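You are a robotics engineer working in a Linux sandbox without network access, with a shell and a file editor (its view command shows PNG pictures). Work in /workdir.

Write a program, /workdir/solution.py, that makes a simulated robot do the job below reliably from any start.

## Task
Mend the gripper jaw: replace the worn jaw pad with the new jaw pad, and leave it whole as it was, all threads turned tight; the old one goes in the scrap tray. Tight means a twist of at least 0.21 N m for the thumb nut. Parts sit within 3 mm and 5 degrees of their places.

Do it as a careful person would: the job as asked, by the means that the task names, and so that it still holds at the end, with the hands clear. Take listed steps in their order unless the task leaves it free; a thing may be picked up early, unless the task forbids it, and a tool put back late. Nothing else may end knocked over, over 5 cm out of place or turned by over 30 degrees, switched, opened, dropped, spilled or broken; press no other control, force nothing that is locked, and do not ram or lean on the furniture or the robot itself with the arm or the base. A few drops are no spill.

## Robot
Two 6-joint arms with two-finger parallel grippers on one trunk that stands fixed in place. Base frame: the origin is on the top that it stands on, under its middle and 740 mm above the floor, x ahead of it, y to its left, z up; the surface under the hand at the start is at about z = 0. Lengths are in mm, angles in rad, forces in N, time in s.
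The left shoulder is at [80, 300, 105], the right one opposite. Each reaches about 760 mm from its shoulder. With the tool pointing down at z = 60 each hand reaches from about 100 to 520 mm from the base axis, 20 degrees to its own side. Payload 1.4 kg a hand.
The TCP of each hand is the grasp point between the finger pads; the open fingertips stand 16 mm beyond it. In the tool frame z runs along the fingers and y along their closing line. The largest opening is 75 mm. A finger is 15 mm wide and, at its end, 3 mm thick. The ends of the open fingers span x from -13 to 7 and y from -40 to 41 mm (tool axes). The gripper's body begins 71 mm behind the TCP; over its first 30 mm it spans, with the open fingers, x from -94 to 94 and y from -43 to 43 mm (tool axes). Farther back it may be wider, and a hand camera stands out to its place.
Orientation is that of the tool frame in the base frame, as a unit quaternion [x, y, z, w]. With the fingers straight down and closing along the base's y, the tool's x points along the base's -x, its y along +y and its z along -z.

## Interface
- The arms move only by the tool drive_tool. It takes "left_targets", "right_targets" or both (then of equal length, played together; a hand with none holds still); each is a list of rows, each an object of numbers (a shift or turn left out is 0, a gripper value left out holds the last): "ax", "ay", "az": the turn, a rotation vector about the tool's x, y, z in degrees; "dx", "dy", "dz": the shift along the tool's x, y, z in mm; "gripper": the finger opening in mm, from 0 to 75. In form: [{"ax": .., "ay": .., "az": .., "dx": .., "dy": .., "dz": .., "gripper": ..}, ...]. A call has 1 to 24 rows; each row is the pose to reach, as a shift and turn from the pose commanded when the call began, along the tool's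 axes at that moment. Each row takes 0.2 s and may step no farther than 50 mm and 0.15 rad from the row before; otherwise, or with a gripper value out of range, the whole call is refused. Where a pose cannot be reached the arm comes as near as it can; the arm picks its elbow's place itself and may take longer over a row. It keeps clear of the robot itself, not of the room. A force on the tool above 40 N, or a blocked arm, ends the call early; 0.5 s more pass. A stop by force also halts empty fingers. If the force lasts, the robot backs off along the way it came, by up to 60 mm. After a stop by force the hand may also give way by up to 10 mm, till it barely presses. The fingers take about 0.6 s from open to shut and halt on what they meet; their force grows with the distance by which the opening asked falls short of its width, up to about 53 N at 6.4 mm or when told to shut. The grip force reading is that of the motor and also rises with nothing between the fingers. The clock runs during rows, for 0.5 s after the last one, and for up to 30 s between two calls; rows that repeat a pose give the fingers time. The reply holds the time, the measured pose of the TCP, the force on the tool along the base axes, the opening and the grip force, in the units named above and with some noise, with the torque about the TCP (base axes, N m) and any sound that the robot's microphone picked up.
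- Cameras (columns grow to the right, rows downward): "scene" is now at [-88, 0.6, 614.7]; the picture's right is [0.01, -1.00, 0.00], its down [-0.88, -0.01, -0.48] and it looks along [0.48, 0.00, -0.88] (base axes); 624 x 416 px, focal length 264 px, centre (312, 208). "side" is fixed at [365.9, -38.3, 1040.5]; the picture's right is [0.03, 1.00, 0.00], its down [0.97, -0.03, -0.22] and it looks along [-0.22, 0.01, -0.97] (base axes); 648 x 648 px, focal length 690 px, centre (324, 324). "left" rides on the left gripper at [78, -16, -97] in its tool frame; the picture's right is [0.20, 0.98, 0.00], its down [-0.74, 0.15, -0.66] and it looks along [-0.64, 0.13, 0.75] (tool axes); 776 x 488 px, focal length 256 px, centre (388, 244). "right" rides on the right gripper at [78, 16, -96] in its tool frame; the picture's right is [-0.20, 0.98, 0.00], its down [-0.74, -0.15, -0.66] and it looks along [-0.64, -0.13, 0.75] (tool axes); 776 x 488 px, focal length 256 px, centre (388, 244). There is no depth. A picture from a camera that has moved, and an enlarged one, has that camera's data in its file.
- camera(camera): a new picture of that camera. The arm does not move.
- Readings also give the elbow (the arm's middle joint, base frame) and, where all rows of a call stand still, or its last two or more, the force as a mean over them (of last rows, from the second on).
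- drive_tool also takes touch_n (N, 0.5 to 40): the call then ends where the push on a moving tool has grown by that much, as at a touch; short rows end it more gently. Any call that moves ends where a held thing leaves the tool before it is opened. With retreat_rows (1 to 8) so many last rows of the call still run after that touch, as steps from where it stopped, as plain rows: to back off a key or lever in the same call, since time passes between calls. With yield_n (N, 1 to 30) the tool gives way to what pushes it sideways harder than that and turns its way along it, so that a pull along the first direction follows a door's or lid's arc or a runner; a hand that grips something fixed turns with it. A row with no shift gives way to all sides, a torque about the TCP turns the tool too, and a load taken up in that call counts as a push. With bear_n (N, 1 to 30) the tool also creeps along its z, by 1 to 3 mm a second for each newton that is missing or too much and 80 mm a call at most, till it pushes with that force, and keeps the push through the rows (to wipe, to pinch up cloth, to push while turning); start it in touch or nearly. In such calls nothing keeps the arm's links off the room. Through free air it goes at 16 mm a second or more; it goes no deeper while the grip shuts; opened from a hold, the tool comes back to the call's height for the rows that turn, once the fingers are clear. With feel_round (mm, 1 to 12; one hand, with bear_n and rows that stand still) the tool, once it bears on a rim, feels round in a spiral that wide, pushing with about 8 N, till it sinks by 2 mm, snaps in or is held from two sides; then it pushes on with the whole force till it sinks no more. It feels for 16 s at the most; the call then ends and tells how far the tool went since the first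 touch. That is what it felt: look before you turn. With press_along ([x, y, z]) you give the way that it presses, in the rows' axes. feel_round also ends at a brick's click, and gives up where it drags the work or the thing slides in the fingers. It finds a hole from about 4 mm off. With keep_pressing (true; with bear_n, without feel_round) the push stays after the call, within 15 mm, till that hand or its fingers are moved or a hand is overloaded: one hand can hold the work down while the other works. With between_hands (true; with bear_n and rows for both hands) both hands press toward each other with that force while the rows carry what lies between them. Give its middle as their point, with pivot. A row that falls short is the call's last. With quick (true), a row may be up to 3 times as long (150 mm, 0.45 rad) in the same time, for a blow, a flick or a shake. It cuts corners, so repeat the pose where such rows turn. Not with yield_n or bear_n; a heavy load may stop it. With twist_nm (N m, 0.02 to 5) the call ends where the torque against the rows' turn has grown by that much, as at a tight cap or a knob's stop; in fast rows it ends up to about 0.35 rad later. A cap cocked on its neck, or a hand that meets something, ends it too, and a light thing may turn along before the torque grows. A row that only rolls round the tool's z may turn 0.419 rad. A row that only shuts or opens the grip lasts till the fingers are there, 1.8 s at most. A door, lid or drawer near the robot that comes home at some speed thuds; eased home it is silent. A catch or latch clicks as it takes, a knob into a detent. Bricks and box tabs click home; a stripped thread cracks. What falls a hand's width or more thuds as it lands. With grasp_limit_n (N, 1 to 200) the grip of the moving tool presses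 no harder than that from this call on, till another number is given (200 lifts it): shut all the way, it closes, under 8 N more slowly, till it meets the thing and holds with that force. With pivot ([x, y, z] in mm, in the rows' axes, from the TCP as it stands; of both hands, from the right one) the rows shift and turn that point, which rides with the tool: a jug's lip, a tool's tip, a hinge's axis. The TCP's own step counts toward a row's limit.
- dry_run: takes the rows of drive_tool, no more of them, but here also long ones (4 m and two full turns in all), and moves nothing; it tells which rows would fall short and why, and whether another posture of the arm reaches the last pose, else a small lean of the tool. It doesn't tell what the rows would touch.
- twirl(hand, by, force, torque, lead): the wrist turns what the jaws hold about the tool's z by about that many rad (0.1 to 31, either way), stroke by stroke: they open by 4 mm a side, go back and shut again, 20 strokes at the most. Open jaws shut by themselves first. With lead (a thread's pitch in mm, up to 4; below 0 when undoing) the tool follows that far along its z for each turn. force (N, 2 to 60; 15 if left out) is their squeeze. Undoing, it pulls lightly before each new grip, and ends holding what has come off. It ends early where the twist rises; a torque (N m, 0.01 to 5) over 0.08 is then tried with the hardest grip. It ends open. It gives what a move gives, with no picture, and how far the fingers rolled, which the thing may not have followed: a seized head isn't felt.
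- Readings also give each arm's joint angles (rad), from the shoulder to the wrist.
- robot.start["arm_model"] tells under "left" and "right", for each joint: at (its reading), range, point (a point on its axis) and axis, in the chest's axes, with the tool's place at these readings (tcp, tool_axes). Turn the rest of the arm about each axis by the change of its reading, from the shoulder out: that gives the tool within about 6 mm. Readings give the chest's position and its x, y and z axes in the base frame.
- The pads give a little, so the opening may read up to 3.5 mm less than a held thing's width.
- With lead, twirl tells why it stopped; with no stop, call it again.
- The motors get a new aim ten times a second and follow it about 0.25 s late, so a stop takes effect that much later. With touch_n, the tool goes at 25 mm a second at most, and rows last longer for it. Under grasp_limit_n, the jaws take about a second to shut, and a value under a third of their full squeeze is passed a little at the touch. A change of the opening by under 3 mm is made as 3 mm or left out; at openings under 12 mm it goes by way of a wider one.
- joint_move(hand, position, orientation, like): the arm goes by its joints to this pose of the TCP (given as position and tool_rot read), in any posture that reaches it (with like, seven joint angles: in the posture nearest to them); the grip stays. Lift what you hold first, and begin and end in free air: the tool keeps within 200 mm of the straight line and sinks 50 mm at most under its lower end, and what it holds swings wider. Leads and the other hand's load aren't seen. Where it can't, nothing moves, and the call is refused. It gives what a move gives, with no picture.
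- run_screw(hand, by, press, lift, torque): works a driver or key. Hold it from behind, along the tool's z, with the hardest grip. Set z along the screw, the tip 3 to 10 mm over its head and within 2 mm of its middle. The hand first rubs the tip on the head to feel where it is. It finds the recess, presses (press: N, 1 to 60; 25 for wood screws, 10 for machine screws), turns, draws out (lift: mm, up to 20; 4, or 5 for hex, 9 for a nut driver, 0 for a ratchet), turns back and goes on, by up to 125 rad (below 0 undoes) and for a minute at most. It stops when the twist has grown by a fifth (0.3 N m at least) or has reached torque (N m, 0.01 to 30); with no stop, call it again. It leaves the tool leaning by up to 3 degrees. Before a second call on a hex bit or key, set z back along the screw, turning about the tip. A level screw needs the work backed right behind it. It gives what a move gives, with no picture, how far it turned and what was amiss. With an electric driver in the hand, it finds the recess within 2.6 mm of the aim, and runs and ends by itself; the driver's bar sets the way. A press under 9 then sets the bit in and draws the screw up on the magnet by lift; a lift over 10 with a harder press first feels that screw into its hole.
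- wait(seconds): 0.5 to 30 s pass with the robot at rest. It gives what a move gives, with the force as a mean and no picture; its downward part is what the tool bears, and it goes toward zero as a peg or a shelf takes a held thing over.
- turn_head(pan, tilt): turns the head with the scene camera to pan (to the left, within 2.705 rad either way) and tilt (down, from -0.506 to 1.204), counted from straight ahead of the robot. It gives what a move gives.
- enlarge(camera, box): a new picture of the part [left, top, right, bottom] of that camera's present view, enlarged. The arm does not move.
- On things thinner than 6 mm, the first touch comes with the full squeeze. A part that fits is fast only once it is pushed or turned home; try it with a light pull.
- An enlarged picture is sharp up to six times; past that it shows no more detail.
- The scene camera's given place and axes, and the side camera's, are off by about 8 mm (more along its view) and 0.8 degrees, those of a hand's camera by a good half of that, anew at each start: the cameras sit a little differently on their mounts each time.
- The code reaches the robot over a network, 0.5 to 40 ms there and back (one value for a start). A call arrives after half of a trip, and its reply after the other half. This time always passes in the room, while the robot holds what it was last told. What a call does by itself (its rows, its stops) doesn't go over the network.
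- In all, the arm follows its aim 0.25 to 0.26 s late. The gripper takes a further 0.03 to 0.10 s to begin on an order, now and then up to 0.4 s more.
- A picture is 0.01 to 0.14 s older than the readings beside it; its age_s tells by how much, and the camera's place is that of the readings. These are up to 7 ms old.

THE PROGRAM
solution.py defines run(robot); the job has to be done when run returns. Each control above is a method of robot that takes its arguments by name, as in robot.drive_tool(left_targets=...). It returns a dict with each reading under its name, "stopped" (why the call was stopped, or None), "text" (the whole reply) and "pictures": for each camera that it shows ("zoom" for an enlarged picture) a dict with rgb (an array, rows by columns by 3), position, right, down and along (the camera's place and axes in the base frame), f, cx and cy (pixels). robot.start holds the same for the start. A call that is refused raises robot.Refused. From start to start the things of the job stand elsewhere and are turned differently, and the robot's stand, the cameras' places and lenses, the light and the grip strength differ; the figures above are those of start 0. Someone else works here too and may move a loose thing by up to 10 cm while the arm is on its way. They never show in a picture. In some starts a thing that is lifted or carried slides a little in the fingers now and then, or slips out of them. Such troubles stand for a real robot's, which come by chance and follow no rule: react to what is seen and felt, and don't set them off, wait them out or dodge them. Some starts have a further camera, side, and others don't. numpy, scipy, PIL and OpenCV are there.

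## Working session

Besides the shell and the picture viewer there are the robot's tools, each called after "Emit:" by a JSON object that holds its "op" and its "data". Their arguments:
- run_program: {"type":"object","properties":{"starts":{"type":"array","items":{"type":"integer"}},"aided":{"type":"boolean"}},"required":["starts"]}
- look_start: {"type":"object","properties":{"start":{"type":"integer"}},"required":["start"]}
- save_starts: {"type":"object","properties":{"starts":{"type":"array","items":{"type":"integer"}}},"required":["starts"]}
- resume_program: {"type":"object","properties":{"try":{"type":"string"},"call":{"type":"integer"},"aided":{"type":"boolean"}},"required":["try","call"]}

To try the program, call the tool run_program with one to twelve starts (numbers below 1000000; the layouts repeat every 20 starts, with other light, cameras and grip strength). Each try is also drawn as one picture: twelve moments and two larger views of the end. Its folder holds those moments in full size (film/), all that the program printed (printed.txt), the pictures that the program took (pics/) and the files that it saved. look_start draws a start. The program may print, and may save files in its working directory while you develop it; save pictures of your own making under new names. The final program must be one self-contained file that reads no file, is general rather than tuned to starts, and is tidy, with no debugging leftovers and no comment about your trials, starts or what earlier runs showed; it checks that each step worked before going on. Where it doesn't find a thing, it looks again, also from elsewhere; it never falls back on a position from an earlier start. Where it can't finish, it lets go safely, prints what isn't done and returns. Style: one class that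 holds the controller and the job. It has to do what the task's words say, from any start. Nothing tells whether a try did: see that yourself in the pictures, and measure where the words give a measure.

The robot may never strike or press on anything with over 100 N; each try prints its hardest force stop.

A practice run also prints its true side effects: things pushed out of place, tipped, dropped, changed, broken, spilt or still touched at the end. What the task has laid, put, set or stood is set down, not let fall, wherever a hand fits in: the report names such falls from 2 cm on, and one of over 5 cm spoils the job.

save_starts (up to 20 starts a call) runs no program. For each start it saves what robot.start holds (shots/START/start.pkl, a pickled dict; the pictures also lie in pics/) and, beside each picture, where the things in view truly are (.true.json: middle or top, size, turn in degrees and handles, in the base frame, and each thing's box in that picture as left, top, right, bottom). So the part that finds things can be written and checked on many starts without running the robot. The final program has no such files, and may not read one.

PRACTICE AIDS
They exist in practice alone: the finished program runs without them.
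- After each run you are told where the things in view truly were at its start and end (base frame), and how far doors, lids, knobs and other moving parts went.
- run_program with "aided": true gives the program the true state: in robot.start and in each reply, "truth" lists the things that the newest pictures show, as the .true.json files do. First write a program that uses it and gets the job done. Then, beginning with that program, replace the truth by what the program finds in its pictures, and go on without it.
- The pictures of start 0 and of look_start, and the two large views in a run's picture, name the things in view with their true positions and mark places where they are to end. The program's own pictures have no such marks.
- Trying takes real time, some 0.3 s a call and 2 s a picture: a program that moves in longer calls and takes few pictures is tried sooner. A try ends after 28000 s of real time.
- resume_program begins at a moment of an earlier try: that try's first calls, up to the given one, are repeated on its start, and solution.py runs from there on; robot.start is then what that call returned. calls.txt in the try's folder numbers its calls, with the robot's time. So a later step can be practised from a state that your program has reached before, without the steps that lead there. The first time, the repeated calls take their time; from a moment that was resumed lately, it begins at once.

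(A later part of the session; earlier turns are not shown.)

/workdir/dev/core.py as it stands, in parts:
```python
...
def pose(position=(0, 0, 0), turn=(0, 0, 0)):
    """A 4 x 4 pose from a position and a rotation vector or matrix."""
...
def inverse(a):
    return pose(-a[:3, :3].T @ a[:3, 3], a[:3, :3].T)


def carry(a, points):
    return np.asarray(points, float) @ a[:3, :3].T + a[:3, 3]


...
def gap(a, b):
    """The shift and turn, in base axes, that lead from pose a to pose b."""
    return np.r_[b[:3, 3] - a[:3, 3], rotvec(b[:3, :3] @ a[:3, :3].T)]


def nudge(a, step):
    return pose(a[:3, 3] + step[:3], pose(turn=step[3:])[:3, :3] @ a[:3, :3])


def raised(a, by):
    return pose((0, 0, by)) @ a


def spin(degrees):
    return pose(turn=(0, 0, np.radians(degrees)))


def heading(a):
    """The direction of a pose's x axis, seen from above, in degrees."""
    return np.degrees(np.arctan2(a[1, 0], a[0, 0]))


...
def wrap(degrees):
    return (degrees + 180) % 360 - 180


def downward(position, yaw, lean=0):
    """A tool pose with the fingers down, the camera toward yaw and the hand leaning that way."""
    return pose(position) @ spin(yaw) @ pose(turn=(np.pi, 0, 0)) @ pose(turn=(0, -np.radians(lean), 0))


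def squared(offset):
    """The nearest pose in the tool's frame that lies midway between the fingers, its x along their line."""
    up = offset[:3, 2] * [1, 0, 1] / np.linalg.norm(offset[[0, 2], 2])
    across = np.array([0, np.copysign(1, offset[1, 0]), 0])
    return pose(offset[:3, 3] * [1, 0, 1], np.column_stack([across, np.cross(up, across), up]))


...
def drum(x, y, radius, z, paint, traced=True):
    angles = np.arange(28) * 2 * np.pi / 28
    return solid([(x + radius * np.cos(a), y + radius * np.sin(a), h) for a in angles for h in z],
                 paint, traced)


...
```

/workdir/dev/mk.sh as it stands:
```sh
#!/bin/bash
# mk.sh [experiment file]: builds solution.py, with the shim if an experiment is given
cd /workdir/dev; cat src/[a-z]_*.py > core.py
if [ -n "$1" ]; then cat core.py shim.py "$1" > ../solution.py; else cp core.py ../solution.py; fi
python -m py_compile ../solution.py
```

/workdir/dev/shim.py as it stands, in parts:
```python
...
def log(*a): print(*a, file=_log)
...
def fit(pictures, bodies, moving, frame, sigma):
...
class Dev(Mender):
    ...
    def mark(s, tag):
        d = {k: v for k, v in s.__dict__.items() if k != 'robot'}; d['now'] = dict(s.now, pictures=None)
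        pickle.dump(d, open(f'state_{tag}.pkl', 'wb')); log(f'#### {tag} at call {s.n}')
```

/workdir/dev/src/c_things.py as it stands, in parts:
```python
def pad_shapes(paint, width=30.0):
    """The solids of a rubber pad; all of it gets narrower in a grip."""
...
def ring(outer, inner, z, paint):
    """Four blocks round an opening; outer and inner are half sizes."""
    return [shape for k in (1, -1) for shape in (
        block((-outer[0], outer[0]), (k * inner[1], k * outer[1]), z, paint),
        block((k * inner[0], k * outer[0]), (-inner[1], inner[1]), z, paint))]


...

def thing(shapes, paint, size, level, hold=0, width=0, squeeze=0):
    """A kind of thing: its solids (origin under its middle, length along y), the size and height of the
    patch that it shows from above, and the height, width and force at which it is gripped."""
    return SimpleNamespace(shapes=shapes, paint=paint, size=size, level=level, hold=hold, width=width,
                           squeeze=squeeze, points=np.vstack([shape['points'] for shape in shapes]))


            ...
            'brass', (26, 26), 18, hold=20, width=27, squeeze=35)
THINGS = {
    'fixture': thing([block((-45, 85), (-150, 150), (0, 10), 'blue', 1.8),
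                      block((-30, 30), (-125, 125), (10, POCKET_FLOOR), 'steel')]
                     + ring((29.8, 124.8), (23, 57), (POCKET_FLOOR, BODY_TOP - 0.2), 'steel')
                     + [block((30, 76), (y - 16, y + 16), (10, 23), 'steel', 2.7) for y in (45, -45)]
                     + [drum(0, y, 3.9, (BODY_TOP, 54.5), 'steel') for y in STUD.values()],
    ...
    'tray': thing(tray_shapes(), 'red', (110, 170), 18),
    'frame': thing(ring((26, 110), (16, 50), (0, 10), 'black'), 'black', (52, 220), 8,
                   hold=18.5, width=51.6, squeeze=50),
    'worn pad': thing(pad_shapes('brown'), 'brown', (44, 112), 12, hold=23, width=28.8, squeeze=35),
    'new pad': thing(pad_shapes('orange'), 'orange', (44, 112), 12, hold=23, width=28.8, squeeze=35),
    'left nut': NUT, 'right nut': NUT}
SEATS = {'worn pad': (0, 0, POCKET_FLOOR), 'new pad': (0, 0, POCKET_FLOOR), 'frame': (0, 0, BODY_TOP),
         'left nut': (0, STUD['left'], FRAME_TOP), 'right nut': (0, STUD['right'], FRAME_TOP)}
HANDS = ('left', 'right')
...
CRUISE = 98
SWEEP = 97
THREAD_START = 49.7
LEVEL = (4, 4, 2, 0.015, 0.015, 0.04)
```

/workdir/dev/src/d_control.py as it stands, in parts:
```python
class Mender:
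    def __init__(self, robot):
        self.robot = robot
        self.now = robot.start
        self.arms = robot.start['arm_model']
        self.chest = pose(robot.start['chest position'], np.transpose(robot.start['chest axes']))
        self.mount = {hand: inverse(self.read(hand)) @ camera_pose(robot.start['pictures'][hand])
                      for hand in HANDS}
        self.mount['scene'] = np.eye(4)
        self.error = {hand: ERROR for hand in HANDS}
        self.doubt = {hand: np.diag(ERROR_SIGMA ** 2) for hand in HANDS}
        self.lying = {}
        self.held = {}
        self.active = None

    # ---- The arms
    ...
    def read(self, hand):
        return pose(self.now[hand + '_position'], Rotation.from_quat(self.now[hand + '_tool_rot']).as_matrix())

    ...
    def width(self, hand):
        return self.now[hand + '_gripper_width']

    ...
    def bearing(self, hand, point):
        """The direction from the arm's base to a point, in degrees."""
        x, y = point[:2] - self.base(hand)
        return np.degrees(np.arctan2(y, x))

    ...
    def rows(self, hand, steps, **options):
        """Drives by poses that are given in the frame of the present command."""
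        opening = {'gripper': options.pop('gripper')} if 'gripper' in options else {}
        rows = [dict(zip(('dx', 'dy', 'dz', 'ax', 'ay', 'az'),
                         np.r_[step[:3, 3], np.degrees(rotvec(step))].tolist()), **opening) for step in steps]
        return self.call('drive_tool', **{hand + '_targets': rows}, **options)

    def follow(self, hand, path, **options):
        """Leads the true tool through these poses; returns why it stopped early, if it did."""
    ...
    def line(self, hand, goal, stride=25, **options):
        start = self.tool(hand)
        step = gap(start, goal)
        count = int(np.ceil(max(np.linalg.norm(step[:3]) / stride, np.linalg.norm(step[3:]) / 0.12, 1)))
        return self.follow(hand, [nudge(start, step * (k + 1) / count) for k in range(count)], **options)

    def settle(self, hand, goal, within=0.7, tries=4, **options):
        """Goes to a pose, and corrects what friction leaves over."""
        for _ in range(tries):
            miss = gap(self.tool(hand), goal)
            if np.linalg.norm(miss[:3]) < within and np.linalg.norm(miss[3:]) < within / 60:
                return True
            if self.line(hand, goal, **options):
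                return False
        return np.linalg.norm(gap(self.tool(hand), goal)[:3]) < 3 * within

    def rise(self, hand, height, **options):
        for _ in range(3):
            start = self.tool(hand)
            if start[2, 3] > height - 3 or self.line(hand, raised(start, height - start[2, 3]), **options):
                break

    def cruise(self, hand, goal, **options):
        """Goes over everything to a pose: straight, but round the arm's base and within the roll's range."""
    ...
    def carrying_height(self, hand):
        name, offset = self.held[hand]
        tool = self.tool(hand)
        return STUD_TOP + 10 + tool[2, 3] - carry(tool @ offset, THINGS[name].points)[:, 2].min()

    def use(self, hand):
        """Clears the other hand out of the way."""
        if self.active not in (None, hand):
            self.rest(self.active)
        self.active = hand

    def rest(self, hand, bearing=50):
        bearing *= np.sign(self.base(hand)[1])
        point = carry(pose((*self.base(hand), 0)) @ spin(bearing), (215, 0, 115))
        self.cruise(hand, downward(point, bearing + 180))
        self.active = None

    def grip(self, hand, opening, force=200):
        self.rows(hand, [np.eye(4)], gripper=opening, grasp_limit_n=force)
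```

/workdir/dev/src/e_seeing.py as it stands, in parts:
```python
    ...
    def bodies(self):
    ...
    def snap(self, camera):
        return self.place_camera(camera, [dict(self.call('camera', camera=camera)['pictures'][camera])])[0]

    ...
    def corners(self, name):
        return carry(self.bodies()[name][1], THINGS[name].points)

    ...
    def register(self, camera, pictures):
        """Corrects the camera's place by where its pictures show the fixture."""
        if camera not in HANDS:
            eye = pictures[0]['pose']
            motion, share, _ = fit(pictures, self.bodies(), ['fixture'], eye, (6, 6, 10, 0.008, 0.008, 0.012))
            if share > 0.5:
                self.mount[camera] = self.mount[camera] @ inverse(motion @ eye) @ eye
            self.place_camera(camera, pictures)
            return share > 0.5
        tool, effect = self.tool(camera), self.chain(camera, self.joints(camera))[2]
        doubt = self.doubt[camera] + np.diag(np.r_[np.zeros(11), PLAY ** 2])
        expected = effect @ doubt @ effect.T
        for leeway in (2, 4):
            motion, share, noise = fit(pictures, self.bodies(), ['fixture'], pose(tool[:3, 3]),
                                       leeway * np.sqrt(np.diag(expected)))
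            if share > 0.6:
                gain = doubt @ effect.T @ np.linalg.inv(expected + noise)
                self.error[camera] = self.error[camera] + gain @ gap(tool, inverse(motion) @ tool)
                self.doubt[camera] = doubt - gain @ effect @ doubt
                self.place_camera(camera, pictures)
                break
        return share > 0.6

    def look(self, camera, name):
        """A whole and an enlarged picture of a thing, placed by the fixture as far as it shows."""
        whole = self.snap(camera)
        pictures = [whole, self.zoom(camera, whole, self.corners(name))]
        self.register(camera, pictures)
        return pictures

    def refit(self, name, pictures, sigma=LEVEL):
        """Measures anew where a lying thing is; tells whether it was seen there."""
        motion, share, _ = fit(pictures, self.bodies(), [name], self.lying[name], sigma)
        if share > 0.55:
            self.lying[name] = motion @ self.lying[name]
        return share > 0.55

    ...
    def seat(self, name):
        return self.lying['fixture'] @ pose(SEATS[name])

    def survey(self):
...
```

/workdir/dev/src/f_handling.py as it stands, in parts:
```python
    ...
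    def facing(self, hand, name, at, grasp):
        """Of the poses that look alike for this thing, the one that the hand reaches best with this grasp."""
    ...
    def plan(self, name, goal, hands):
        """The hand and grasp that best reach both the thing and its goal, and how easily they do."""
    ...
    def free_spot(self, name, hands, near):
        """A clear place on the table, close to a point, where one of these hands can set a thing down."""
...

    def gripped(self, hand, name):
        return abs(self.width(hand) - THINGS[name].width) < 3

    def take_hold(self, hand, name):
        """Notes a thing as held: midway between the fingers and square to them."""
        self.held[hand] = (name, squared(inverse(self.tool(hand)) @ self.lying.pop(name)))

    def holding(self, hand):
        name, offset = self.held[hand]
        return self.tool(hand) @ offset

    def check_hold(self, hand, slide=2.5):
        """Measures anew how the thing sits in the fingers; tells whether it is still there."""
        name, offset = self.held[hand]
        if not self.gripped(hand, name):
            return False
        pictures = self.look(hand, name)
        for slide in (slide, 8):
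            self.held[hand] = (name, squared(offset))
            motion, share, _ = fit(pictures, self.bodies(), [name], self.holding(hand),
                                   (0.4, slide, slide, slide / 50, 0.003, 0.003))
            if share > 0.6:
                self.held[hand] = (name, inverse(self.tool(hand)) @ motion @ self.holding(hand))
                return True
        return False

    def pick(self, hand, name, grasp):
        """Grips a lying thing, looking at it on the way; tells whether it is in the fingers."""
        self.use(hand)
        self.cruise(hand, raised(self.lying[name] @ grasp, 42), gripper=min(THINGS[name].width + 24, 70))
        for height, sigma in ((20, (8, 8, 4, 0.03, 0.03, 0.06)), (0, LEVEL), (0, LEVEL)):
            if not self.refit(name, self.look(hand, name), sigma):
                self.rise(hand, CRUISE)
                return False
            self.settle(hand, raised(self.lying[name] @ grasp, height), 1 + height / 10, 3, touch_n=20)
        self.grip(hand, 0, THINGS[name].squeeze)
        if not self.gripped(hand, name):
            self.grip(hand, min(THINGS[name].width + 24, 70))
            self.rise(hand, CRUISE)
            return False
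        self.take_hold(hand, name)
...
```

```bash
cd /workdir/dev; python - <<'E'
p='src/d_control.py'; t=open(p).read()
old=t[t.index("    def settle"):t.index("    def rise")]
new='''    def settle(self, hand, goal, within, tries=4, **options):
        """Goes to a pose, and corrects what friction leaves over; tells whether nothing was in the way."""
        for _ in range(tries):
            tool = self.tool(hand)
            miss = gap(tool, goal)
            shift, turn = np.linalg.norm(miss[:3] * [1, 1, 0.6]), np.degrees(np.linalg.norm(miss[3:]))
            if shift < within and turn < within:
                break
            if self.line(hand, nudge(tool, miss * np.repeat([0.7 if shift < 4 else 1, turn > 0.8], 3)), **options):
                return False
        return True

'''
t=t.replace(old,new)
t=t.replace('''    def grip(self, hand, opening, force=200):
        self.rows(hand, [np.eye(4)], gripper=opening, grasp_limit_n=force)
''','''    def grip(self, hand, opening, force=FULL_GRIP):
        self.rows(hand, [np.eye(4)], gripper=opening, grasp_limit_n=force)

    def press(self, hand, force, **options):
        self.rows(hand, [np.eye(4)] * 6, bear_n=force, press_along=(-self.tool(hand)[2, :3]).tolist(), **options)

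    def unload(self, hand):
        """Gives way to the force on the tool, so that the hand does not jump when it opens."""
        for _ in range(2):
            force = np.array(self.now[hand + '_force'])
            if np.linalg.norm(force) > 5:
                self.line(hand, pose(force * min(0.7, 12 / np.linalg.norm(force))) @ self.tool(hand))
''')
open(p,'w').write(t)
p='src/c_things.py'; t=open(p).read()
old=t[t.index("def thing"):t.index("THINGS = {")]
new='''def thing(shapes, paint, size, level, hold=0, width=0, squeeze=0, rim=0, play=(0, 0)):
    """A kind of thing: its solids (origin under its middle, length along y); the size and height of the
    patch that it shows from above; the height, width and force at which it is gripped; how far above its
    seat it meets a rim, and how far beside and above that seat it still counts as home."""
    return SimpleNamespace(shapes=shapes, paint=paint, size=size, level=level, hold=hold, width=width,
                           squeeze=squeeze, rim=rim, play=play,
                           points=np.vstack([shape['points'] for shape in shapes]))


def pad(paint):
    return thing(pad_shapes(paint), paint, (44, 112), 12, hold=24.5, width=28.8, squeeze=35, rim=4, play=(1.9, 3.3))


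STUD = {'left': 90, 'right': -90}
STUD_TOP, POCKET_FLOOR, BODY_TOP, FRAME_TOP, TRAY_FLOOR, PITCH = 55, 29, 33, 43, 4, 1.25
FULL_GRIP = 200
NUT = thing([drum(0, 0, 14, (11, 24), 'brass'), drum(0, 0, 7.6, (0, 11), 'brass')],
            'brass', (26, 26), 18, hold=20, width=27, squeeze=FULL_GRIP, rim=12, play=(3, 9.5))
'''
t=t.replace(old,new)
old=t[t.index("    'frame': thing("):t.index("    'left nut': NUT")]
new='''    'frame': thing(ring((26, 110), (16, 50), (0, 10), 'black'), 'black', (52, 220), 8,
                   hold=18.5, width=51.6, squeeze=FULL_GRIP, rim=22, play=(3, 5)),
    'worn pad': pad('brown'), 'new pad': pad('orange'),
'''
t=t.replace(old,new)
t=t.replace("LEVEL = (4, 4, 2, 0.015, 0.015, 0.04)\n","TIGHT, FIRM = 0.21, 0.35\nNEAR, WIDE = (4, 4, 2, 0.015, 0.015, 0.04), (8, 8, 4, 0.03, 0.03, 0.06)\n")
open(p,'w').write(t)
p='src/e_seeing.py'; t=open(p).read()
t=t.replace("sigma=LEVEL","sigma=NEAR").replace("if share > 0.6:\n                gain","if share > 0.68:\n                gain").replace("return share > 0.6\n","return share > 0.68\n")
open(p,'w').write(t)

p='src/f_handling.py'; t=open(p).read()
t=t[:t.index("    def gripped")]+'''    def gripped(self, hand, name):
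        return abs(self.width(hand) - THINGS[name].width) < 3

    def take_hold(self, hand, name):
        """Notes a thing as held: midway between the fingers and square to them."""
        self.held[hand] = (name, squared(inverse(self.tool(hand)) @ self.lying.pop(name)))

    def holding(self, hand):
        return self.tool(hand) @ self.held[hand][1]

    def check_hold(self, hand):
        """Measures anew how the thing sits in the fingers; tells whether the pictures showed that."""
        name, offset = self.held[hand]
        if not self.gripped(hand, name):
            raise RuntimeError(f'the {name} has slipped out of the fingers')
        pictures = self.look(hand, name)
        for slide in (2.5, 8):
            self.held[hand] = (name, squared(offset))
            motion, share, _ = fit(pictures, self.bodies(), [name], self.holding(hand),
                                   (0.4, slide, slide, slide / 50, 0.003, 0.003))
            if share > 0.6:
                self.held[hand] = (name, inverse(self.tool(hand)) @ motion @ self.holding(hand))
                return True
        return False

    def pick(self, name, goal, hands):
        """Grips a lying thing, looking at it on the way; returns the hand that holds it."""
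        kind = THINGS[name]
        ease, hand, self.lying[name], grasp = self.plan(name, goal, hands)
        if ease < -0.1:
            raise RuntimeError(f'the {name} is out of reach')
        self.use(hand)
        self.cruise(hand, raised(self.lying[name] @ grasp, 42), gripper=min(kind.width + 24, 70))
        for height, sigma in ((20, WIDE), (0, NEAR), (0, NEAR)):
            if not self.refit(name, self.look(hand, name), sigma):
                raise RuntimeError(f'the {name} is not where it was')
            if not self.settle(hand, raised(self.lying[name] @ grasp, height), 1 + height / 10, 3, touch_n=20):
                raise RuntimeError(f'something is in the way to the {name}')
        self.grip(hand, 0, kind.squeeze)
        if not self.gripped(hand, name):
            raise RuntimeError(f'the fingers missed the {name}')
        self.take_hold(hand, name)
        return hand

    def bring(self, hand, goal):
        """Carries the held thing over its goal; returns the goal as the hand will meet it."""
        self.rise(hand, self.carrying_height(hand))
        self.check_hold(hand)
        name, offset = self.held[hand]
        goal = self.facing(hand, name, goal, inverse(offset))[0]
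        self.cruise(hand, raised(goal, STUD_TOP + 10 - goal[2, 3]) @ inverse(offset))
        return goal

    def hover(self, hand, goal, within, tries):
        """Brings the held thing to a pose by sight."""
        for _ in range(tries):
            self.check_hold(hand)
            miss = gap(self.holding(hand), goal)
            if np.linalg.norm(miss[:3] * [1, 1, 0.4]) < within and np.degrees(np.linalg.norm(miss[3:])) < within:
                break
            if not self.settle(hand, goal @ inverse(self.held[hand][1]), within * 0.7, touch_n=15):
                raise RuntimeError(f'the {self.held[hand][0]} met something on its way down')

    def let_go(self, hand):
        self.unload(hand)
        name, _ = self.held[hand]
        self.lying[name] = self.holding(hand)
        del self.held[hand]
        self.grip(hand, min(THINGS[name].width + 18, 70))

    def set_down(self, hand, goal):
        """Lowers the held thing till the table or the tray bears it, and lets go."""
        name = self.held[hand][0]
        self.hover(hand, raised(goal, 10), 3, 3)
        self.press(hand, 3)
        if self.holding(hand)[2, 3] > goal[2, 3] + 8 or not self.gripped(hand, name):
            raise RuntimeError(f'the {name} did not come down on its place')
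        self.let_go(hand)

    def is_home(self, name, at):
        miss = carry(inverse(self.seat(name)), at[:3, 3])
        return np.abs(miss[:2]).max() < THINGS[name].play[0] and miss[2] < THINGS[name].play[1]

    def insert(self, hand, goal):
        """Fits the held thing on its seat, feeling round where it meets a rim, and lets go."""
        name = self.held[hand][0]
        above = raised(goal, THINGS[name].rim + 5)
        for _ in range(6):
            self.hover(hand, above, 1.1, 4)
            for options in ({}, {'feel_round': 5}):
                self.press(hand, 5, **options)
                self.check_hold(hand)
                if self.is_home(name, self.holding(hand)):
                    self.let_go(hand)
                    self.lying[name] = raised(goal, max(0, self.lying[name][2, 3] - goal[2, 3] - 3))
                    return
            self.unload(hand)
            self.rise(hand, (above @ inverse(self.held[hand][1]))[2, 3] + 3, touch_n=15)
        raise RuntimeError(f'the {name} does not go into its place')

'''
open(p,'w').write(t)
E
cat > src/g_nuts.py <<'E'
    # ---- The thumb nuts

    def on_stud(self, side, height, roll):
        """The tool's pose for a nut at this height of a stud, rolled from the middle of its range."""
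        point = carry(self.lying['fixture'], (0, STUD[side], height + NUT.hold))
        return downward(point, self.bearing(side, point) + 180 + roll)

    def roll(self, side):
        tool = self.tool(side)
        return wrap(heading(tool) - self.bearing(side, tool[:3, 3]) - 180)

    def twist(self, side):
        return self.now[side + '_moment'][2]

    def nut_height(self, side):
        """Looks at a nut on its stud and tells how high it is."""
        name = side + ' nut'
        pictures = self.look(side, name)
        self.lying[name] = raised(self.seat(name), self.lying[name][2, 3] - FRAME_TOP)
        for leeway in (1.5, 6):
            if self.refit(name, pictures, (0.7, 0.7, leeway, 0.01, 0.01, 0.001)):
                return self.lying[name][2, 3]
        raise RuntimeError(f'the {name} is not seen on its stud')

    def stroke(self, side, height, to, lead=PITCH, **options):
        """Rolls the hand about a stud, following its thread."""
        roll = self.roll(side)
        turns = np.linspace(0, to - roll, 2 + int(abs(to - roll) / 8.3))[1:]
        return self.follow(side, [self.on_stud(side, height + lead * turn / 360, roll + turn) for turn in turns],
                           **options)

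    def grip_nut(self, side, roll):
        """Takes a new grip on a nut on its stud, at this roll; tells how high the nut is."""
        name = side + ' nut'
        height = self.lying[name][2, 3]
        self.grip(side, 46)
        if np.linalg.norm(gap(self.tool(side), self.on_stud(side, height, 0))[:3]) < 8:
            self.stroke(side, height, roll, lead=0)
        else:
            self.cruise(side, self.on_stud(side, CRUISE - NUT.hold, roll))
        for _ in range(3):
            height = self.nut_height(side)
            goal = self.on_stud(side, height, roll)
            miss = np.linalg.norm(gap(self.tool(side), goal)[:3])
            self.settle(side, goal, 1, 3)
            if miss < 8:
                break
        self.grip(side, 0)
        if not self.gripped(side, name):
            raise RuntimeError(f'the fingers missed the {name}')
        return height

    def unscrew(self, side):
        """Undoes a nut stroke by stroke, till a light pull lifts it off."""
        name = side + ' nut'
        for _ in range(24):
            height = self.grip_nut(side, -SWEEP)
            self.stroke(side, height, SWEEP)
            if height > THREAD_START - 1.5 and self.gripped(side, name):
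                start = self.tool(side)
                self.line(side, raised(start, 12), stride=2, touch_n=9)
                if self.tool(side)[2, 3] > start[2, 3] + 6 and self.gripped(side, name):
                    self.lying[name] = self.tool(side) @ inverse(downward((0, 0, NUT.hold), 90))
                    self.take_hold(side, name)
                    return
                self.line(side, start)
        raise RuntimeError(f'the {name} does not come off')

    def tighten(self, side):
        """Turns the gripped nut on in small steps, reading the twist at rest; tells the greatest reading."""
        twists = [0]
        for _ in range(12):
            if self.roll(side) < -SWEEP - 8 or not self.gripped(side, side + ' nut'):
                break
            self.rows(side, [spin(2.5)] + [spin(5)] * 5)
            twists.append(self.twist(side))
            if twists[-1] > FIRM + self.drag[side]:
                break
        return max(twists)

    def screw_on(self, side):
        """Runs a nut down its stud and tightens it."""
        name = side + ' nut'
        drags, firmest = [0.07], []
        for _ in range(30):
            height = self.grip_nut(side, SWEEP)
            push = {'bear_n': 2} if height > THREAD_START - 2 else {}
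            if firmest and firmest[-1] > TIGHT / 2 or self.stroke(side, height, -SWEEP, twist_nm=0.2, **push):
                if height < FRAME_TOP + 2:
                    self.drag[side] = np.median(drags)
                    firmest.append(self.tighten(side) - self.drag[side])
            else:
                drags.append(self.twist(side))
            if firmest and max(firmest) > (FIRM if len(firmest) < 4 else TIGHT + 0.04):
                self.grip(side, 46)
                return max(firmest)
        raise RuntimeError(f'the {name} does not get tight')

E
cat > src/h_job.py <<'E'
    # ---- The job

    def in_place(self, name, where):
        at = self.lying[name]
        if where == 'seat':
            return self.is_home(name, at)
        if where == 'tray':
            return (np.abs(carry(inverse(self.lying['tray']), self.corners(name).mean(0))) < (45, 75, 30)).all()
        return self.corners(name)[:, 2].min() < 6

    def destination(self, name, where, hands):
        if where == 'seat':
            return self.seat(name)
        if where == 'tray':
            return raised(self.lying['tray'], TRAY_FLOOR)
        return self.free_spot(name, hands, carry(self.lying['fixture'], (-95, 2 * SEATS[name][1], 0)))

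    def transfer(self, name, where):
        """Takes a thing to the table, the tray or its seat, and sees that it is there."""
        hands = [name.split()[0]] if THINGS[name] is NUT else HANDS
        goal = self.destination(name, where, hands)
        if THINGS[name] is NUT and self.is_home(name, self.lying[name]):
            hand = hands[0]
            self.use(hand)
            self.unscrew(hand)
        else:
            hand = self.pick(name, goal, hands)
        goal = self.bring(hand, goal)
        (self.insert if where == 'seat' else self.set_down)(hand, goal)
        self.rise(hand, self.tool(hand)[2, 3] + 30)
        if not self.refit(name, self.look(hand, name)) or not self.in_place(name, where):
            raise RuntimeError(f'the {name} is not where it was put')

    def mend(self):
        self.survey()
        for hand in HANDS:
            self.use(hand)
            for roll in (SWEEP, -SWEEP):
                self.cruise(hand, self.on_stud(hand, CRUISE - NUT.hold, roll), gripper=46)
                self.look(hand, 'fixture')
            self.transfer(hand + ' nut', 'table')
        self.transfer('frame', 'table')
        self.transfer('worn pad', 'tray')
        self.transfer('new pad', 'seat')
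        self.transfer('frame', 'seat')
        for hand in HANDS:
            self.transfer(hand + ' nut', 'seat')
            print(hand, self.screw_on(hand))
        self.rest(self.active)
E
sed -i 's/        self.active = None\n\n    # ---- The arms/X/' src/c_things.py; python - <<'E'
p='/workdir/dev/src/c_things.py'; t=open(p).read()
t=t.replace("        self.held = {}\n","        self.held = {}\n        self.drag = {}\n"); open(p,'w').write(t)
p='/workdir/dev/shim.py'; t=open(p).read()
t+='''    def transfer(s, name, where):
        s.mark('before_' + name.replace(' ', '_') + '_' + where)
        return super().transfer(name, where)
    def screw_on(s, side):
        s.mark('before_screw_' + side)
        r = super().screw_on(side); log('>>>> tight', side, r); return r
'''
open(p,'w').write(t)
E
cat > x8.py <<'E'
def run(robot):
    s=Dev(robot)
    try: s.mend()
    except RuntimeError as e:
        log('!!!!',e); print('FAILED',e); s.mark('fail')
        for c in ('scene','left','right'): s.snap(c)
        log(s.tr)
E
./mk.sh x8.py; df -h /workdir | tail -1; du -sh /workdir/runs; free -m
```

```text
/dev/vda        252G  2.7G   79G   4% /
1.2G	/workdir/runs
               total        used        free      shared  buff/cache   available
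Mem:            3984         262        3802          13          86        3721
Swap:              0           0           0
```

Emit:
{"op": "run_program", "data": {"starts": [0,1,5,6,7,9,11,13], "aided": true}}

```text
start 0: the program ran to its end; ended at 489 s after 356 calls; force stops 0; side effects: none; picture: runs/018_start0/film.png
truly, at the start (base frame, mm): new jaw pad middle [252.0, 298.0, 13.0], turned -57.0 degrees; clamp frame middle [250.0, -30.0, 38.0], turned -90.0 degrees; thumb nut middle [250.0, 60.0, 55.0], turned -90.0 degrees; thumb nut middle [250.0, -120.0, 55.0], turned -90.0 degrees; worn jaw pad middle [250.0, -30.0, 42.0], turned -90.0 degrees; jaw scrap top [260.0, -320.0, 4.0], turned -90.0 degrees; scrap tray middle [260.0, -320.0, 18.0], turned -90.0 degrees; marker pen middle [620.0, 440.0, 9.0], turned -75.0 degrees; leaflet middle [455.0, 8.0, 133.0], turned -86.0 degrees; folding rule middle [620.0, -510.0, 17.0], turned -97.0 degrees
truly, at the end (base frame, mm): new jaw pad middle [250.0, -29.0, 42.0], turned -90.0 degrees; clamp frame middle [137.0, -34.0, 5.0], turned -92.0 degrees; thumb nut middle [149.0, 147.0, 12.0], turned 18.0 degrees; thumb nut middle [150.0, -216.0, 12.0], turned -107.0 degrees; worn jaw pad middle [263.0, -325.0, 17.0], turned 91.0 degrees; jaw scrap top [260.0, -320.0, 4.0], turned -90.0 degrees; scrap tray middle [260.0, -320.0, 18.0], turned -90.0 degrees; leaflet middle [455.0, 8.0, 133.0], turned -86.0 degrees
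FAILED the new pad is not where it was put

start 1: the program ran to its end; ended at 506 s after 333 calls; force stops 0; side effects: jaw pad worn is still touched; picture: runs/018_start1/film.png
truly, at the start (base frame, mm): new jaw pad middle [254.0, 235.0, 13.0], turned -159.0 degrees; clamp frame middle [300.0, 20.0, 38.0], turned -90.0 degrees; thumb nut middle [300.0, 110.0, 55.0], turned -90.0 degrees; thumb nut middle [300.0, -70.0, 55.0], turned -90.0 degrees; worn jaw pad middle [300.0, 20.0, 42.0], turned -90.0 degrees; jaw scrap top [310.0, -270.0, 4.0], turned -90.0 degrees; scrap tray middle [310.0, -270.0, 18.0], turned -90.0 degrees; leaflet middle [547.0, 66.0, 133.0], turned -94.0 degrees; folding rule middle [670.0, -460.0, 17.0], turned -97.0 degrees; marker pen middle [670.0, 490.0, 9.0], turned -75.0 degrees
truly, at the end (base frame, mm): new jaw pad middle [254.0, 235.0, 13.0], turned -159.0 degrees; clamp frame middle [189.0, 13.0, 5.0], turned -90.0 degrees; thumb nut middle [161.0, 183.0, 12.0], turned -110.0 degrees; thumb nut middle [208.0, -159.0, 12.0], turned -81.0 degrees; worn jaw pad middle [318.0, -274.0, 20.0], turned -90.0 degrees; jaw scrap top [310.0, -270.0, 4.0], turned -90.0 degrees; scrap tray middle [310.0, -270.0, 18.0], turned -90.0 degrees; folding rule middle [670.0, -460.0, 17.0], turned -97.0 degrees; leaflet middle [547.0, 66.0, 133.0], turned -94.0 degrees
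FAILED the worn pad did not come down on its place

start 5: the program ran to its end; ended at 475 s after 319 calls; force stops 0; side effects: jaw pad worn is still touched; picture: runs/018_start5/film.png
truly, at the start (base frame, mm): new jaw pad middle [72.0, 165.0, 13.0], turned -160.0 degrees; clamp frame middle [250.0, 70.0, 38.0], turned -90.0 degrees; thumb nut middle [250.0, 160.0, 55.0], turned -90.0 degrees; thumb nut middle [250.0, -20.0, 55.0], turned -90.0 degrees; worn jaw pad middle [250.0, 70.0, 42.0], turned -90.0 degrees; jaw scrap top [260.0, -220.0, 4.0], turned -90.0 degrees; scrap tray middle [260.0, -220.0, 18.0], turned -90.0 degrees; leaflet middle [468.0, 127.0, 133.0], turned -77.0 degrees; folding rule middle [620.0, -410.0, 17.0], turned -97.0 degrees; marker pen middle [620.0, 540.0, 9.0], turned -75.0 degrees
truly, at the end (base frame, mm): new jaw pad middle [72.0, 165.0, 13.0], turned -160.0 degrees; clamp frame middle [157.0, 34.0, 5.0], turned -90.0 degrees; thumb nut middle [166.0, 265.0, 12.0], turned -85.0 degrees; thumb nut middle [155.0, -107.0, 12.0], turned 4.0 degrees; worn jaw pad middle [269.0, -222.0, 69.0], turned -91.0 degrees; jaw scrap top [260.0, -220.0, 4.0], turned -90.0 degrees; scrap tray middle [260.0, -220.0, 18.0], turned -90.0 degrees; leaflet middle [468.0, 127.0, 133.0], turned -77.0 degrees; folding rule middle [620.0, -410.0, 17.0], turned -97.0 degrees; marker pen middle [620.0, 540.0, 9.0], turned -75.0 degrees
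FAILED the worn pad has slipped out of the fingers

start 6: the program ran to its end; ended at 432 s after 282 calls; force stops 0; side effects: jaw body is still touched; picture: runs/018_start6/film.png
truly, at the start (base frame, mm): new jaw pad middle [192.0, 176.0, 13.0], turned -81.0 degrees; clamp frame middle [300.0, -80.0, 38.0], turned -90.0 degrees; thumb nut middle [300.0, 10.0, 55.0], turned -90.0 degrees; thumb nut middle [300.0, -170.0, 55.0], turned -90.0 degrees; worn jaw pad middle [300.0, -80.0, 42.0], turned -90.0 degrees; jaw scrap top [310.0, -370.0, 4.0], turned -90.0 degrees; scrap tray middle [310.0, -370.0, 18.0], turned -90.0 degrees; marker pen middle [670.0, 390.0, 9.0], turned -75.0 degrees; leaflet middle [620.0, -35.0, 133.0], turned -85.0 degrees; folding rule middle [670.0, -560.0, 17.0], turned -97.0 degrees
truly, at the end (base frame, mm): new jaw pad middle [192.0, 176.0, 13.0], turned -81.0 degrees; clamp frame middle [300.0, -80.0, 38.0], turned -90.0 degrees; thumb nut middle [206.0, 70.0, 12.0], turned -42.0 degrees; thumb nut middle [204.0, -260.0, 12.0], turned 27.0 degrees; worn jaw pad middle [300.0, -80.0, 42.0], turned -90.0 degrees; jaw scrap top [310.0, -370.0, 4.0], turned -90.0 degrees; scrap tray middle [310.0, -370.0, 18.0], turned -90.0 degrees; leaflet middle [620.0, -35.0, 133.0], turned -85.0 degrees
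FAILED the fingers missed the frame

start 7: the program ran to its end; ended at 202 s after 131 calls; force stops 0; side effects: jaw nut is still touched; picture: runs/018_start7/film.png
truly, at the start (base frame, mm): new jaw pad middle [212.0, 393.0, 13.0], turned -170.0 degrees; clamp frame middle [200.0, 70.0, 38.0], turned -90.0 degrees; thumb nut middle [200.0, 160.0, 55.0], turned -90.0 degrees; thumb nut middle [200.0, -20.0, 55.0], turned -90.0 degrees; worn jaw pad middle [200.0, 70.0, 42.0], turned -90.0 degrees; jaw scrap top [210.0, -220.0, 4.0], turned -90.0 degrees; leaflet middle [505.0, 121.0, 133.0], turned -82.0 degrees; folding rule middle [570.0, -410.0, 17.0], turned -97.0 degrees; scrap tray middle [210.0, -220.0, 18.0], turned -90.0 degrees; marker pen middle [570.0, 540.0, 9.0], turned -75.0 degrees
truly, at the end (base frame, mm): new jaw pad middle [162.0, 332.0, 13.0], turned -170.0 degrees; clamp frame middle [199.0, 70.0, 38.0], turned -90.0 degrees; thumb nut middle [153.0, 275.0, 79.0], turned 72.0 degrees; thumb nut middle [200.0, -20.0, 55.0], turned -90.0 degrees; worn jaw pad middle [200.0, 70.0, 42.0], turned -90.0 degrees; jaw scrap top [210.0, -220.0, 4.0], turned -90.0 degrees; scrap tray middle [210.0, -220.0, 18.0], turned -90.0 degrees; leaflet middle [505.0, 121.0, 133.0], turned -82.0 degrees; folding rule middle [570.0, -410.0, 17.0], turned -97.0 degrees
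FAILED the left nut met something on its way down

start 9: the program ran to its end; ended at 481 s after 326 calls; force stops 0; side effects: jaw pad worn is still touched; picture: runs/018_start9/film.png
truly, at the start (base frame, mm): new jaw pad middle [189.0, 351.0, 13.0], turned 102.0 degrees; clamp frame middle [300.0, 120.0, 38.0], turned -90.0 degrees; thumb nut middle [300.0, 210.0, 55.0], turned -90.0 degrees; thumb nut middle [300.0, 30.0, 55.0], turned -90.0 degrees; worn jaw pad middle [300.0, 120.0, 42.0], turned -90.0 degrees; jaw scrap top [310.0, -170.0, 4.0], turned -90.0 degrees; scrap tray middle [310.0, -170.0, 18.0], turned -90.0 degrees; leaflet middle [588.0, 84.0, 133.0], turned -105.0 degrees; folding rule middle [670.0, -360.0, 17.0], turned -97.0 degrees; marker pen middle [670.0, 590.0, 9.0], turned -75.0 degrees
truly, at the end (base frame, mm): new jaw pad middle [189.0, 351.0, 13.0], turned 102.0 degrees; clamp frame middle [154.0, 95.0, 5.0], turned -90.0 degrees; thumb nut middle [207.0, 243.0, 12.0], turned -98.0 degrees; thumb nut middle [207.0, -53.0, 12.0], turned -18.0 degrees; worn jaw pad middle [316.0, -172.0, 19.0], turned -90.0 degrees; jaw scrap top [310.0, -170.0, 4.0], turned -90.0 degrees; scrap tray middle [310.0, -170.0, 18.0], turned -90.0 degrees; leaflet middle [588.0, 84.0, 133.0], turned -105.0 degrees; folding rule middle [670.0, -360.0, 17.0], turned -97.0 degrees
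FAILED the worn pad did not come down on its place

start 11: the program crashed; ended at 822 s after 574 calls; force stops 0; side effects: jaw nut is still touched; picture: runs/018_start11/film.png
truly, at the start (base frame, mm): new jaw pad middle [168.0, 210.0, 13.0], turned 59.0 degrees; clamp frame middle [200.0, -80.0, 38.0], turned -90.0 degrees; thumb nut middle [200.0, 10.0, 55.0], turned -90.0 degrees; thumb nut middle [200.0, -170.0, 55.0], turned -90.0 degrees; worn jaw pad middle [200.0, -80.0, 42.0], turned -90.0 degrees; jaw scrap top [210.0, -370.0, 4.0], turned -90.0 degrees; scrap tray middle [210.0, -370.0, 18.0], turned -90.0 degrees; marker pen middle [570.0, 390.0, 9.0], turned -75.0 degrees; leaflet middle [496.0, -71.0, 133.0], turned -109.0 degrees; folding rule middle [570.0, -560.0, 17.0], turned -97.0 degrees
truly, at the end (base frame, mm): new jaw pad middle [199.0, -80.0, 42.0], turned 90.0 degrees; clamp frame middle [200.0, -79.0, 38.0], turned -90.0 degrees; thumb nut middle [200.0, 10.0, 54.0], turned 152.0 degrees; thumb nut middle [104.0, -141.0, 12.0], turned -78.0 degrees; worn jaw pad middle [213.0, -376.0, 17.0], turned 90.0 degrees; jaw scrap top [210.0, -370.0, 4.0], turned -90.0 degrees; scrap tray middle [210.0, -370.0, 18.0], turned -90.0 degrees; leaflet middle [496.0, -71.0, 133.0], turned -109.0 degrees; folding rule middle [570.0, -560.0, 17.0], turned -97.0 degrees
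Traceback (most recent call last):
  File "solution.py", line 1094, in run
    try: s.mend()
         ~~~~~~^^
  File "solution.py", line 1028, in mend
    print(hand, self.screw_on(hand))
                ~~~~~~~~~~~~~^^^^^^
  File "solution.py", line 1091, in screw_on
    r = super().screw_on(side); log('>>>> tight', side, r); return r
  File "solution.py", line 972, in screw_on
    self.drag[side] = np.median(drags)
    ^^^^^^^^^
AttributeError: 'Dev' object has no attribute 'drag'

start 13: the program crashed; ended at 779 s after 548 calls; force stops 0; side effects: jaw nut is still touched; picture: runs/018_start13/film.png
truly, at the start (base frame, mm): new jaw pad middle [135.0, 64.0, 13.0], turned 10.0 degrees; clamp frame middle [300.0, -80.0, 38.0], turned -90.0 degrees; thumb nut middle [300.0, 10.0, 55.0], turned -90.0 degrees; thumb nut middle [300.0, -170.0, 55.0], turned -90.0 degrees; worn jaw pad middle [300.0, -80.0, 42.0], turned -90.0 degrees; jaw scrap top [310.0, -370.0, 4.0], turned -90.0 degrees; scrap tray middle [310.0, -370.0, 18.0], turned -90.0 degrees; leaflet middle [580.0, -153.0, 133.0], turned -97.0 degrees; marker pen middle [670.0, 390.0, 9.0], turned -75.0 degrees; folding rule middle [670.0, -560.0, 17.0], turned -97.0 degrees
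truly, at the end (base frame, mm): new jaw pad middle [300.0, -80.0, 42.0], turned 90.0 degrees; clamp frame middle [299.0, -79.0, 38.0], turned -90.0 degrees; thumb nut middle [300.0, 10.0, 54.0], turned -175.0 degrees; thumb nut middle [203.0, -260.0, 12.0], turned -120.0 degrees; worn jaw pad middle [316.0, -375.0, 17.0], turned 90.0 degrees; jaw scrap top [310.0, -370.0, 4.0], turned -90.0 degrees; scrap tray middle [310.0, -370.0, 18.0], turned -90.0 degrees; leaflet middle [580.0, -153.0, 133.0], turned -97.0 degrees
Traceback (most recent call last):
  File "solution.py", line 1094, in run
    try: s.mend()
         ~~~~~~^^
  File "solution.py", line 1028, in mend
    print(hand, self.screw_on(hand))
                ~~~~~~~~~~~~~^^^^^^
  File "solution.py", line 1091, in screw_on
    r = super().screw_on(side); log('>>>> tight', side, r); return r
  File "solution.py", line 972, in screw_on
    self.drag[side] = np.median(drags)
    ^^^^^^^^^
AttributeError: 'Dev' object has no attribute 'drag'
```

```bash
cd /workdir/runs; c(){ cut -c1-${2:-240} | sed 's/.press_along[^}]*//; s/<run<<module>//'; }; for k in 0:9 1:14 5:12 6:14 7:8; do echo "== ${k%:*}"; sed '/^!!!!/q' 018_start${k%:*}/log.txt | tail -${k#*:} | c; done
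```

```text
== 0
346 t485 press<insert<transfer l x6 {'bear_n': 5, } at [254.   -24.02  53.49] yaw 91 F [0.6, -1.7, 4.3] M [0.25, 0.1, 0.0] w 28.5 
      [348] fit fixture share 0.95 moved [-0.01  0.13 -0.06] [-0.14 -0.02  0.15] sd [0.1  0.11 0.15]
      [348] fit new pad share 0.87 moved [-0.07  0.54  0.21] [-0.08 -0.    0.07] sd [0.07 0.38 0.2 ] centre [254.05 -23.96  43.56] tilt [-0.52 -0.38] yaw 1.4 TRUE ([250.0, -30.0, 43.0], -90.0, 1)
349 t487 grip<let_go<insert l x1 {'grasp_limit_n': 200, 'g': 46.8} at [254.02 -23.75  53.86] yaw 91 F [-0.3, 1.5, -0.7] M [-0.02, 0.02, 0.01] w 46.5 
350 t488 line<rise<transfer l x2  at [255.77 -24.19  73.73] yaw 91 F [2.5, -6.7, -0.1] M [0.12, -0.04, 0.04] w 46.5 
351 t488 line<rise<transfer l x1  at [254.36 -23.96  82.15] yaw 91 F [0.0, 0.1, -2.3] M [-0.04, -0.06, 0.02] w 46.5 
      [353] fit fixture share 0.99 moved [0.45 0.3  0.61] [ 0.11  0.19 -0.09] sd [0.17 0.21 0.17]
      [353] fit new pad share 0.73 moved [-0.93  4.7   3.57] [0.24 0.22 0.  ] sd [0.07 0.69 0.35] centre [253.13 -19.6   45.57] tilt [ 0.22 -0.24] yaw 1.4 TRUE ([250.0, -29.0, 42.0], -90.0, 0)
!!!! the new pad is not where it was put
== 1
320 t496 line<rise<bring r x2  at [300.95  25.13  88.04] yaw -90 F [-3.8, -6.6, -3.5] M [0.12, -0.03, 0.0] w 28.3 
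321 t497 line<rise<bring r x1  at [301.28  25.95  92.71] yaw -90 F [-1.5, -2.9, -3.5] M [0.04, 0.01, -0.02] w 28.3 
      [323] fit fixture share 0.97 moved [ 0.39 -0.16 -0.06] [-0.24  0.08  0.04] sd [0.29 0.27 0.31]
      [323] fit worn pad share 0.89 moved [-0.37  1.09 -1.15] [ 0.97 -0.01  0.02] sd [0.11 0.23 0.29] centre [300.69  26.51  81.12] tilt [-0.63  2.5 ] yaw 179.5 TRUE ([300.0, 20.0, 79.0], -90.0, 0)
324 t500 cruise<bring<transfer r x14  at [ 317.97 -266.61   89.36] yaw -91 F [1.3, 0.7, -0.6] M [-0.03, -0.03, -0.03] w 28.3 
      [326] fit fixture share 0.87 moved [-2.03 -0.33 -1.07] [-0.42  0.1   0.26] sd [1.59 1.69 1.72]
      [326] fit worn pad share 0.68 moved [-0.3  -0.75  1.02] [-1.   -0.06  0.14] sd [0.17 0.34 0.44] centre [ 319.   -265.64   79.26] tilt [2.1 1.5] yaw 179.6 TRUE ([319.0, -273.0, 78.0], -89.0, 3)
327 t504 line<settle<hover r x3 {'touch_n': 15} at [ 319.51 -266.96   32.54] yaw -91 F [-0.6, 0.9, 0.7] M [-0.1, 0.01, -0.03] w 28.3 
      [329] fit fixture share 0.00 moved [0. 0. 0.] [0. 0. 0.] sd [2.2  2.31 2.14]
      [329] fit fixture share 0.00 moved [0. 0. 0.] [0. 0. 0.] sd [4.39 4.62 4.28]
      [329] fit worn pad share 0.54 moved [-0.13  1.86 -1.5 ] [ 1.16 -0.04  0.05] sd [0.18 0.43 0.55] centre [ 319.05 -264.99   20.38] tilt [ 1.73 -0.47] yaw 179.5 TRUE ([318.0, -273.0, 20.0], -90.0, 4)
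      [329] fit worn pad share 0.53 moved [-0.09  2.07 -1.76] [ 1.43 -0.04  0.05] sd [0.18 0.44 0.55] centre [ 319.09 -264.84   20.11] tilt [ 1.73 -0.74] yaw 179.6 TRUE ([318.0, -273.0, 20.0], -90.0, 4)
330 t506 press<set_down<transfer r x6 {'bear_n': 3, } at [ 319.71 -267.06   32.13] yaw -91 F [1.3, 0.7, 5.9] M [-0.17, 0.03, 0.01] w 28.3 
!!!! the worn pad did not come down on its place
== 5
      [306] fit worn pad share 0.91 moved [-0.46 -0.91  0.78] [-1.1  -0.72 -0.53] sd [0.09 0.22 0.31] centre [243.94  75.    46.06] tilt [-2.1   2.94] yaw 179.3 TRUE ([250.0, 70.0, 42.0], -90.0, 0)
307 t468 line<settle<pick r x1 {'touch_n': 20} at [242.72  76.22  56.98] yaw -90 F [-0.6, -0.2, 1.2] M [-0.05, 0.06, 0.04] w 52.9 
308 t468 line<settle<pick r x1 {'touch_n': 20} at [242.82  76.12  57.08] yaw -90 F [0.1, 0.5, 0.0] M [-0.02, 0.05, 0.02] w 52.9 
      [310] fit fixture share 0.87 moved [-0.3   0.17  0.11] [-0.02 -0.14 -0.16] sd [0.11 0.22 0.18]
      [310] fit worn pad share 0.90 moved [-0.15  0.22 -0.5 ] [ 0.11 -0.24 -0.09] sd [0.08 0.2  0.25] centre [243.73  75.19  45.55] tilt [-2.33  2.83] yaw 179.2 TRUE ([250.0, 70.0, 42.0], -90.0, 0)
311 t470 grip<pick<transfer r x1 {'grasp_limit_n': 35, 'g': 0} at [243.42  75.76  55.89] yaw -90 F [0.2, -0.2, 0.1] M [0.05, 0.02, 0.01] w 28.5 
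312 t471 line<rise<bring r x2  at [243.18  74.41  86.63] yaw -90 F [-1.6, -6.3, -4.3] M [0.11, -0.07, 0.04] w 28.5 
313 t472 line<rise<bring r x1  at [244.67  75.23  94.19] yaw -90 F [-0.7, -2.3, -1.8] M [0.05, -0.03, 0.0] w 28.5 
      [315] fit fixture share 0.91 moved [ 0.92 -0.46  0.24] [-0.05  0.26 -0.  ] sd [0.36 0.29 0.34]
      [315] fit worn pad share 0.86 moved [-0.31  2.91 -2.9 ] [2.05 0.06 0.09] sd [0.1  0.22 0.29] centre [244.13  77.57  80.91] tilt [-2.29  0.64] yaw 179.4 TRUE ([249.0, 71.0, 80.0], -90.0, 0)
316 t475 cruise<bring<transfer r x12  at [ 261.16 -219.75   93.07] yaw -90 F [4.5, 1.7, 0.9] M [-0.02, 0.04, 0.02] w 25.5 
!!!! the worn pad has slipped out of the fingers
== 6
267 t424 cruise<pick<transfer r x9 {'g': 70} at [305.61 -74.62  98.54] yaw -90 F [0.5, -0.2, -0.5] M [-0.05, 0.04, 0.0] w 70.0 
      [269] fit fixture share 0.87 moved [-0.63  1.09 -1.  ] [-0.03 -0.06  0.06] sd [0.39 0.38 0.31]
      [269] fit frame share 0.95 moved [-0.22  1.28 -0.1 ] [-0.12 -0.05  0.13] sd [0.13 1.79 0.45] centre [303.98 -70.87  37.9 ] tilt [-0.05  0.12] yaw -179.7 TRUE ([300.0, -80.0, 38.0], -90.0, 0)
270 t426 line<settle<pick r x2 {'touch_n': 20} at [305.6  -69.24  72.68] yaw -90 F [-2.3, -2.1, -0.3] M [-0.04, 0.03, 0.0] w 70.0 
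      [272] fit fixture share 0.86 moved [ 0.14  0.71 -0.26] [ 0.02 -0.13 -0.07] sd [0.27 0.24 0.3 ]
      [272] fit frame share 0.75 moved [ 0.04 -0.98  0.1 ] [ 0.29  0.1  -0.04] sd [0.1  0.46 0.31] centre [304.03 -71.87  38.  ] tilt [ 0.05 -0.17] yaw -179.8 TRUE ([300.0, -80.0, 38.0], -90.0, 0)
273 t428 line<settle<pick r x1 {'touch_n': 20} at [303.4  -72.26  50.74] yaw -90 F [-0.3, -0.1, 1.0] M [-0.06, 0.07, -0.01] w 70.0 
      [275] fit fixture share 0.79 moved [0.13 0.34 0.06] [-0.07 -0.24  0.04] sd [0.18 0.17 0.28]
      [275] fit frame share 0.79 moved [ 0.07 -0.39  0.36] [-0.2   0.11  0.03] sd [0.09 0.68 0.23] centre [304.1  -72.25  38.36] tilt [0.16 0.03] yaw -179.7 TRUE ([300.0, -80.0, 38.0], -90.0, 0)
276 t429 line<settle<pick r x1 {'touch_n': 20} at [303.56 -73.01  50.63] yaw -90 F [-1.6, -1.0, -1.0] M [0.05, -0.04, 0.01] w 70.0 
277 t430 line<settle<pick r x1 {'touch_n': 20} at [303.85 -71.98  49.99] yaw -90 F [0.2, -0.2, 0.1] M [0.01, -0.02, -0.01] w 70.0 
278 t430 line<settle<pick r x1 {'touch_n': 20} at [303.53 -71.64  50.08] yaw -90 F [0.8, 0.1, -1.0] M [0.01, -0.05, 0.0] w 70.0 
279 t432 grip<pick<transfer r x1 {'grasp_limit_n': 200, 'g': 0} at [304.22 -71.66  50.23] yaw -90 F [0.7, -0.5, -0.2] M [0.01, 0.05, 0.03] w 59.4 
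!!!! the fingers missed the frame
== 7
      [124] fit fixture share 0.76 moved [-0.75  0.61 -0.58] [ 0.51 -0.3   0.29] sd [0.25 0.43 0.37]
      [124] fit left nut share 0.79 moved [ 0.43  0.94 -0.08] [-1.14  0.82  0.02] sd [0.07 0.18 0.19] centre [208.99 164.07  77.69] tilt [1.48 1.15] yaw 144.2 TRUE ([200.0, 161.0, 79.0], 66.0, 1)
125 t201 cruise<bring<transfer l x8  at [162.18 277.8   86.39] yaw -120 F [0.7, -2.0, 2.4] M [-0.01, 0.01, 0.09] w 26.4 
      [127] fit fixture share 0.95 moved [ 1.73  1.65 -0.46] [ 0.41 -0.56  0.26] sd [0.67 0.58 1.22]
      [127] fit left nut share 0.44 moved [-0.26  0.15 -0.08] [ 0.07 -0.06  0.  ] sd [0.09 0.3  0.32] centre [160.9  277.4   78.13] tilt [-0.68  0.47] yaw 149.9 TRUE ([153.0, 275.0, 79.0], 72.0, 1)
      [127] fit left nut share 0.43 moved [ 0.62  1.28 -1.94] [-0.28  0.14 -0.  ] sd [0.1  0.37 0.4 ] centre [161.82 278.61  76.27] tilt [-0.48  0.82] yaw 149.9 TRUE ([153.0, 275.0, 79.0], 72.0, 1)
128 t202 line<settle<hover l x3 {'touch_n': 15} at [160.13 276.27  86.25] yaw -120 F [0.0, -1.2, 0.9] M [-0.03, -0.01, 0.01] w 26.4 left hand out of reach, approached as far as the arm can: row 1 (row 1: the arm would meet the robot's body;
!!!! the left nut met something on its way down
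```

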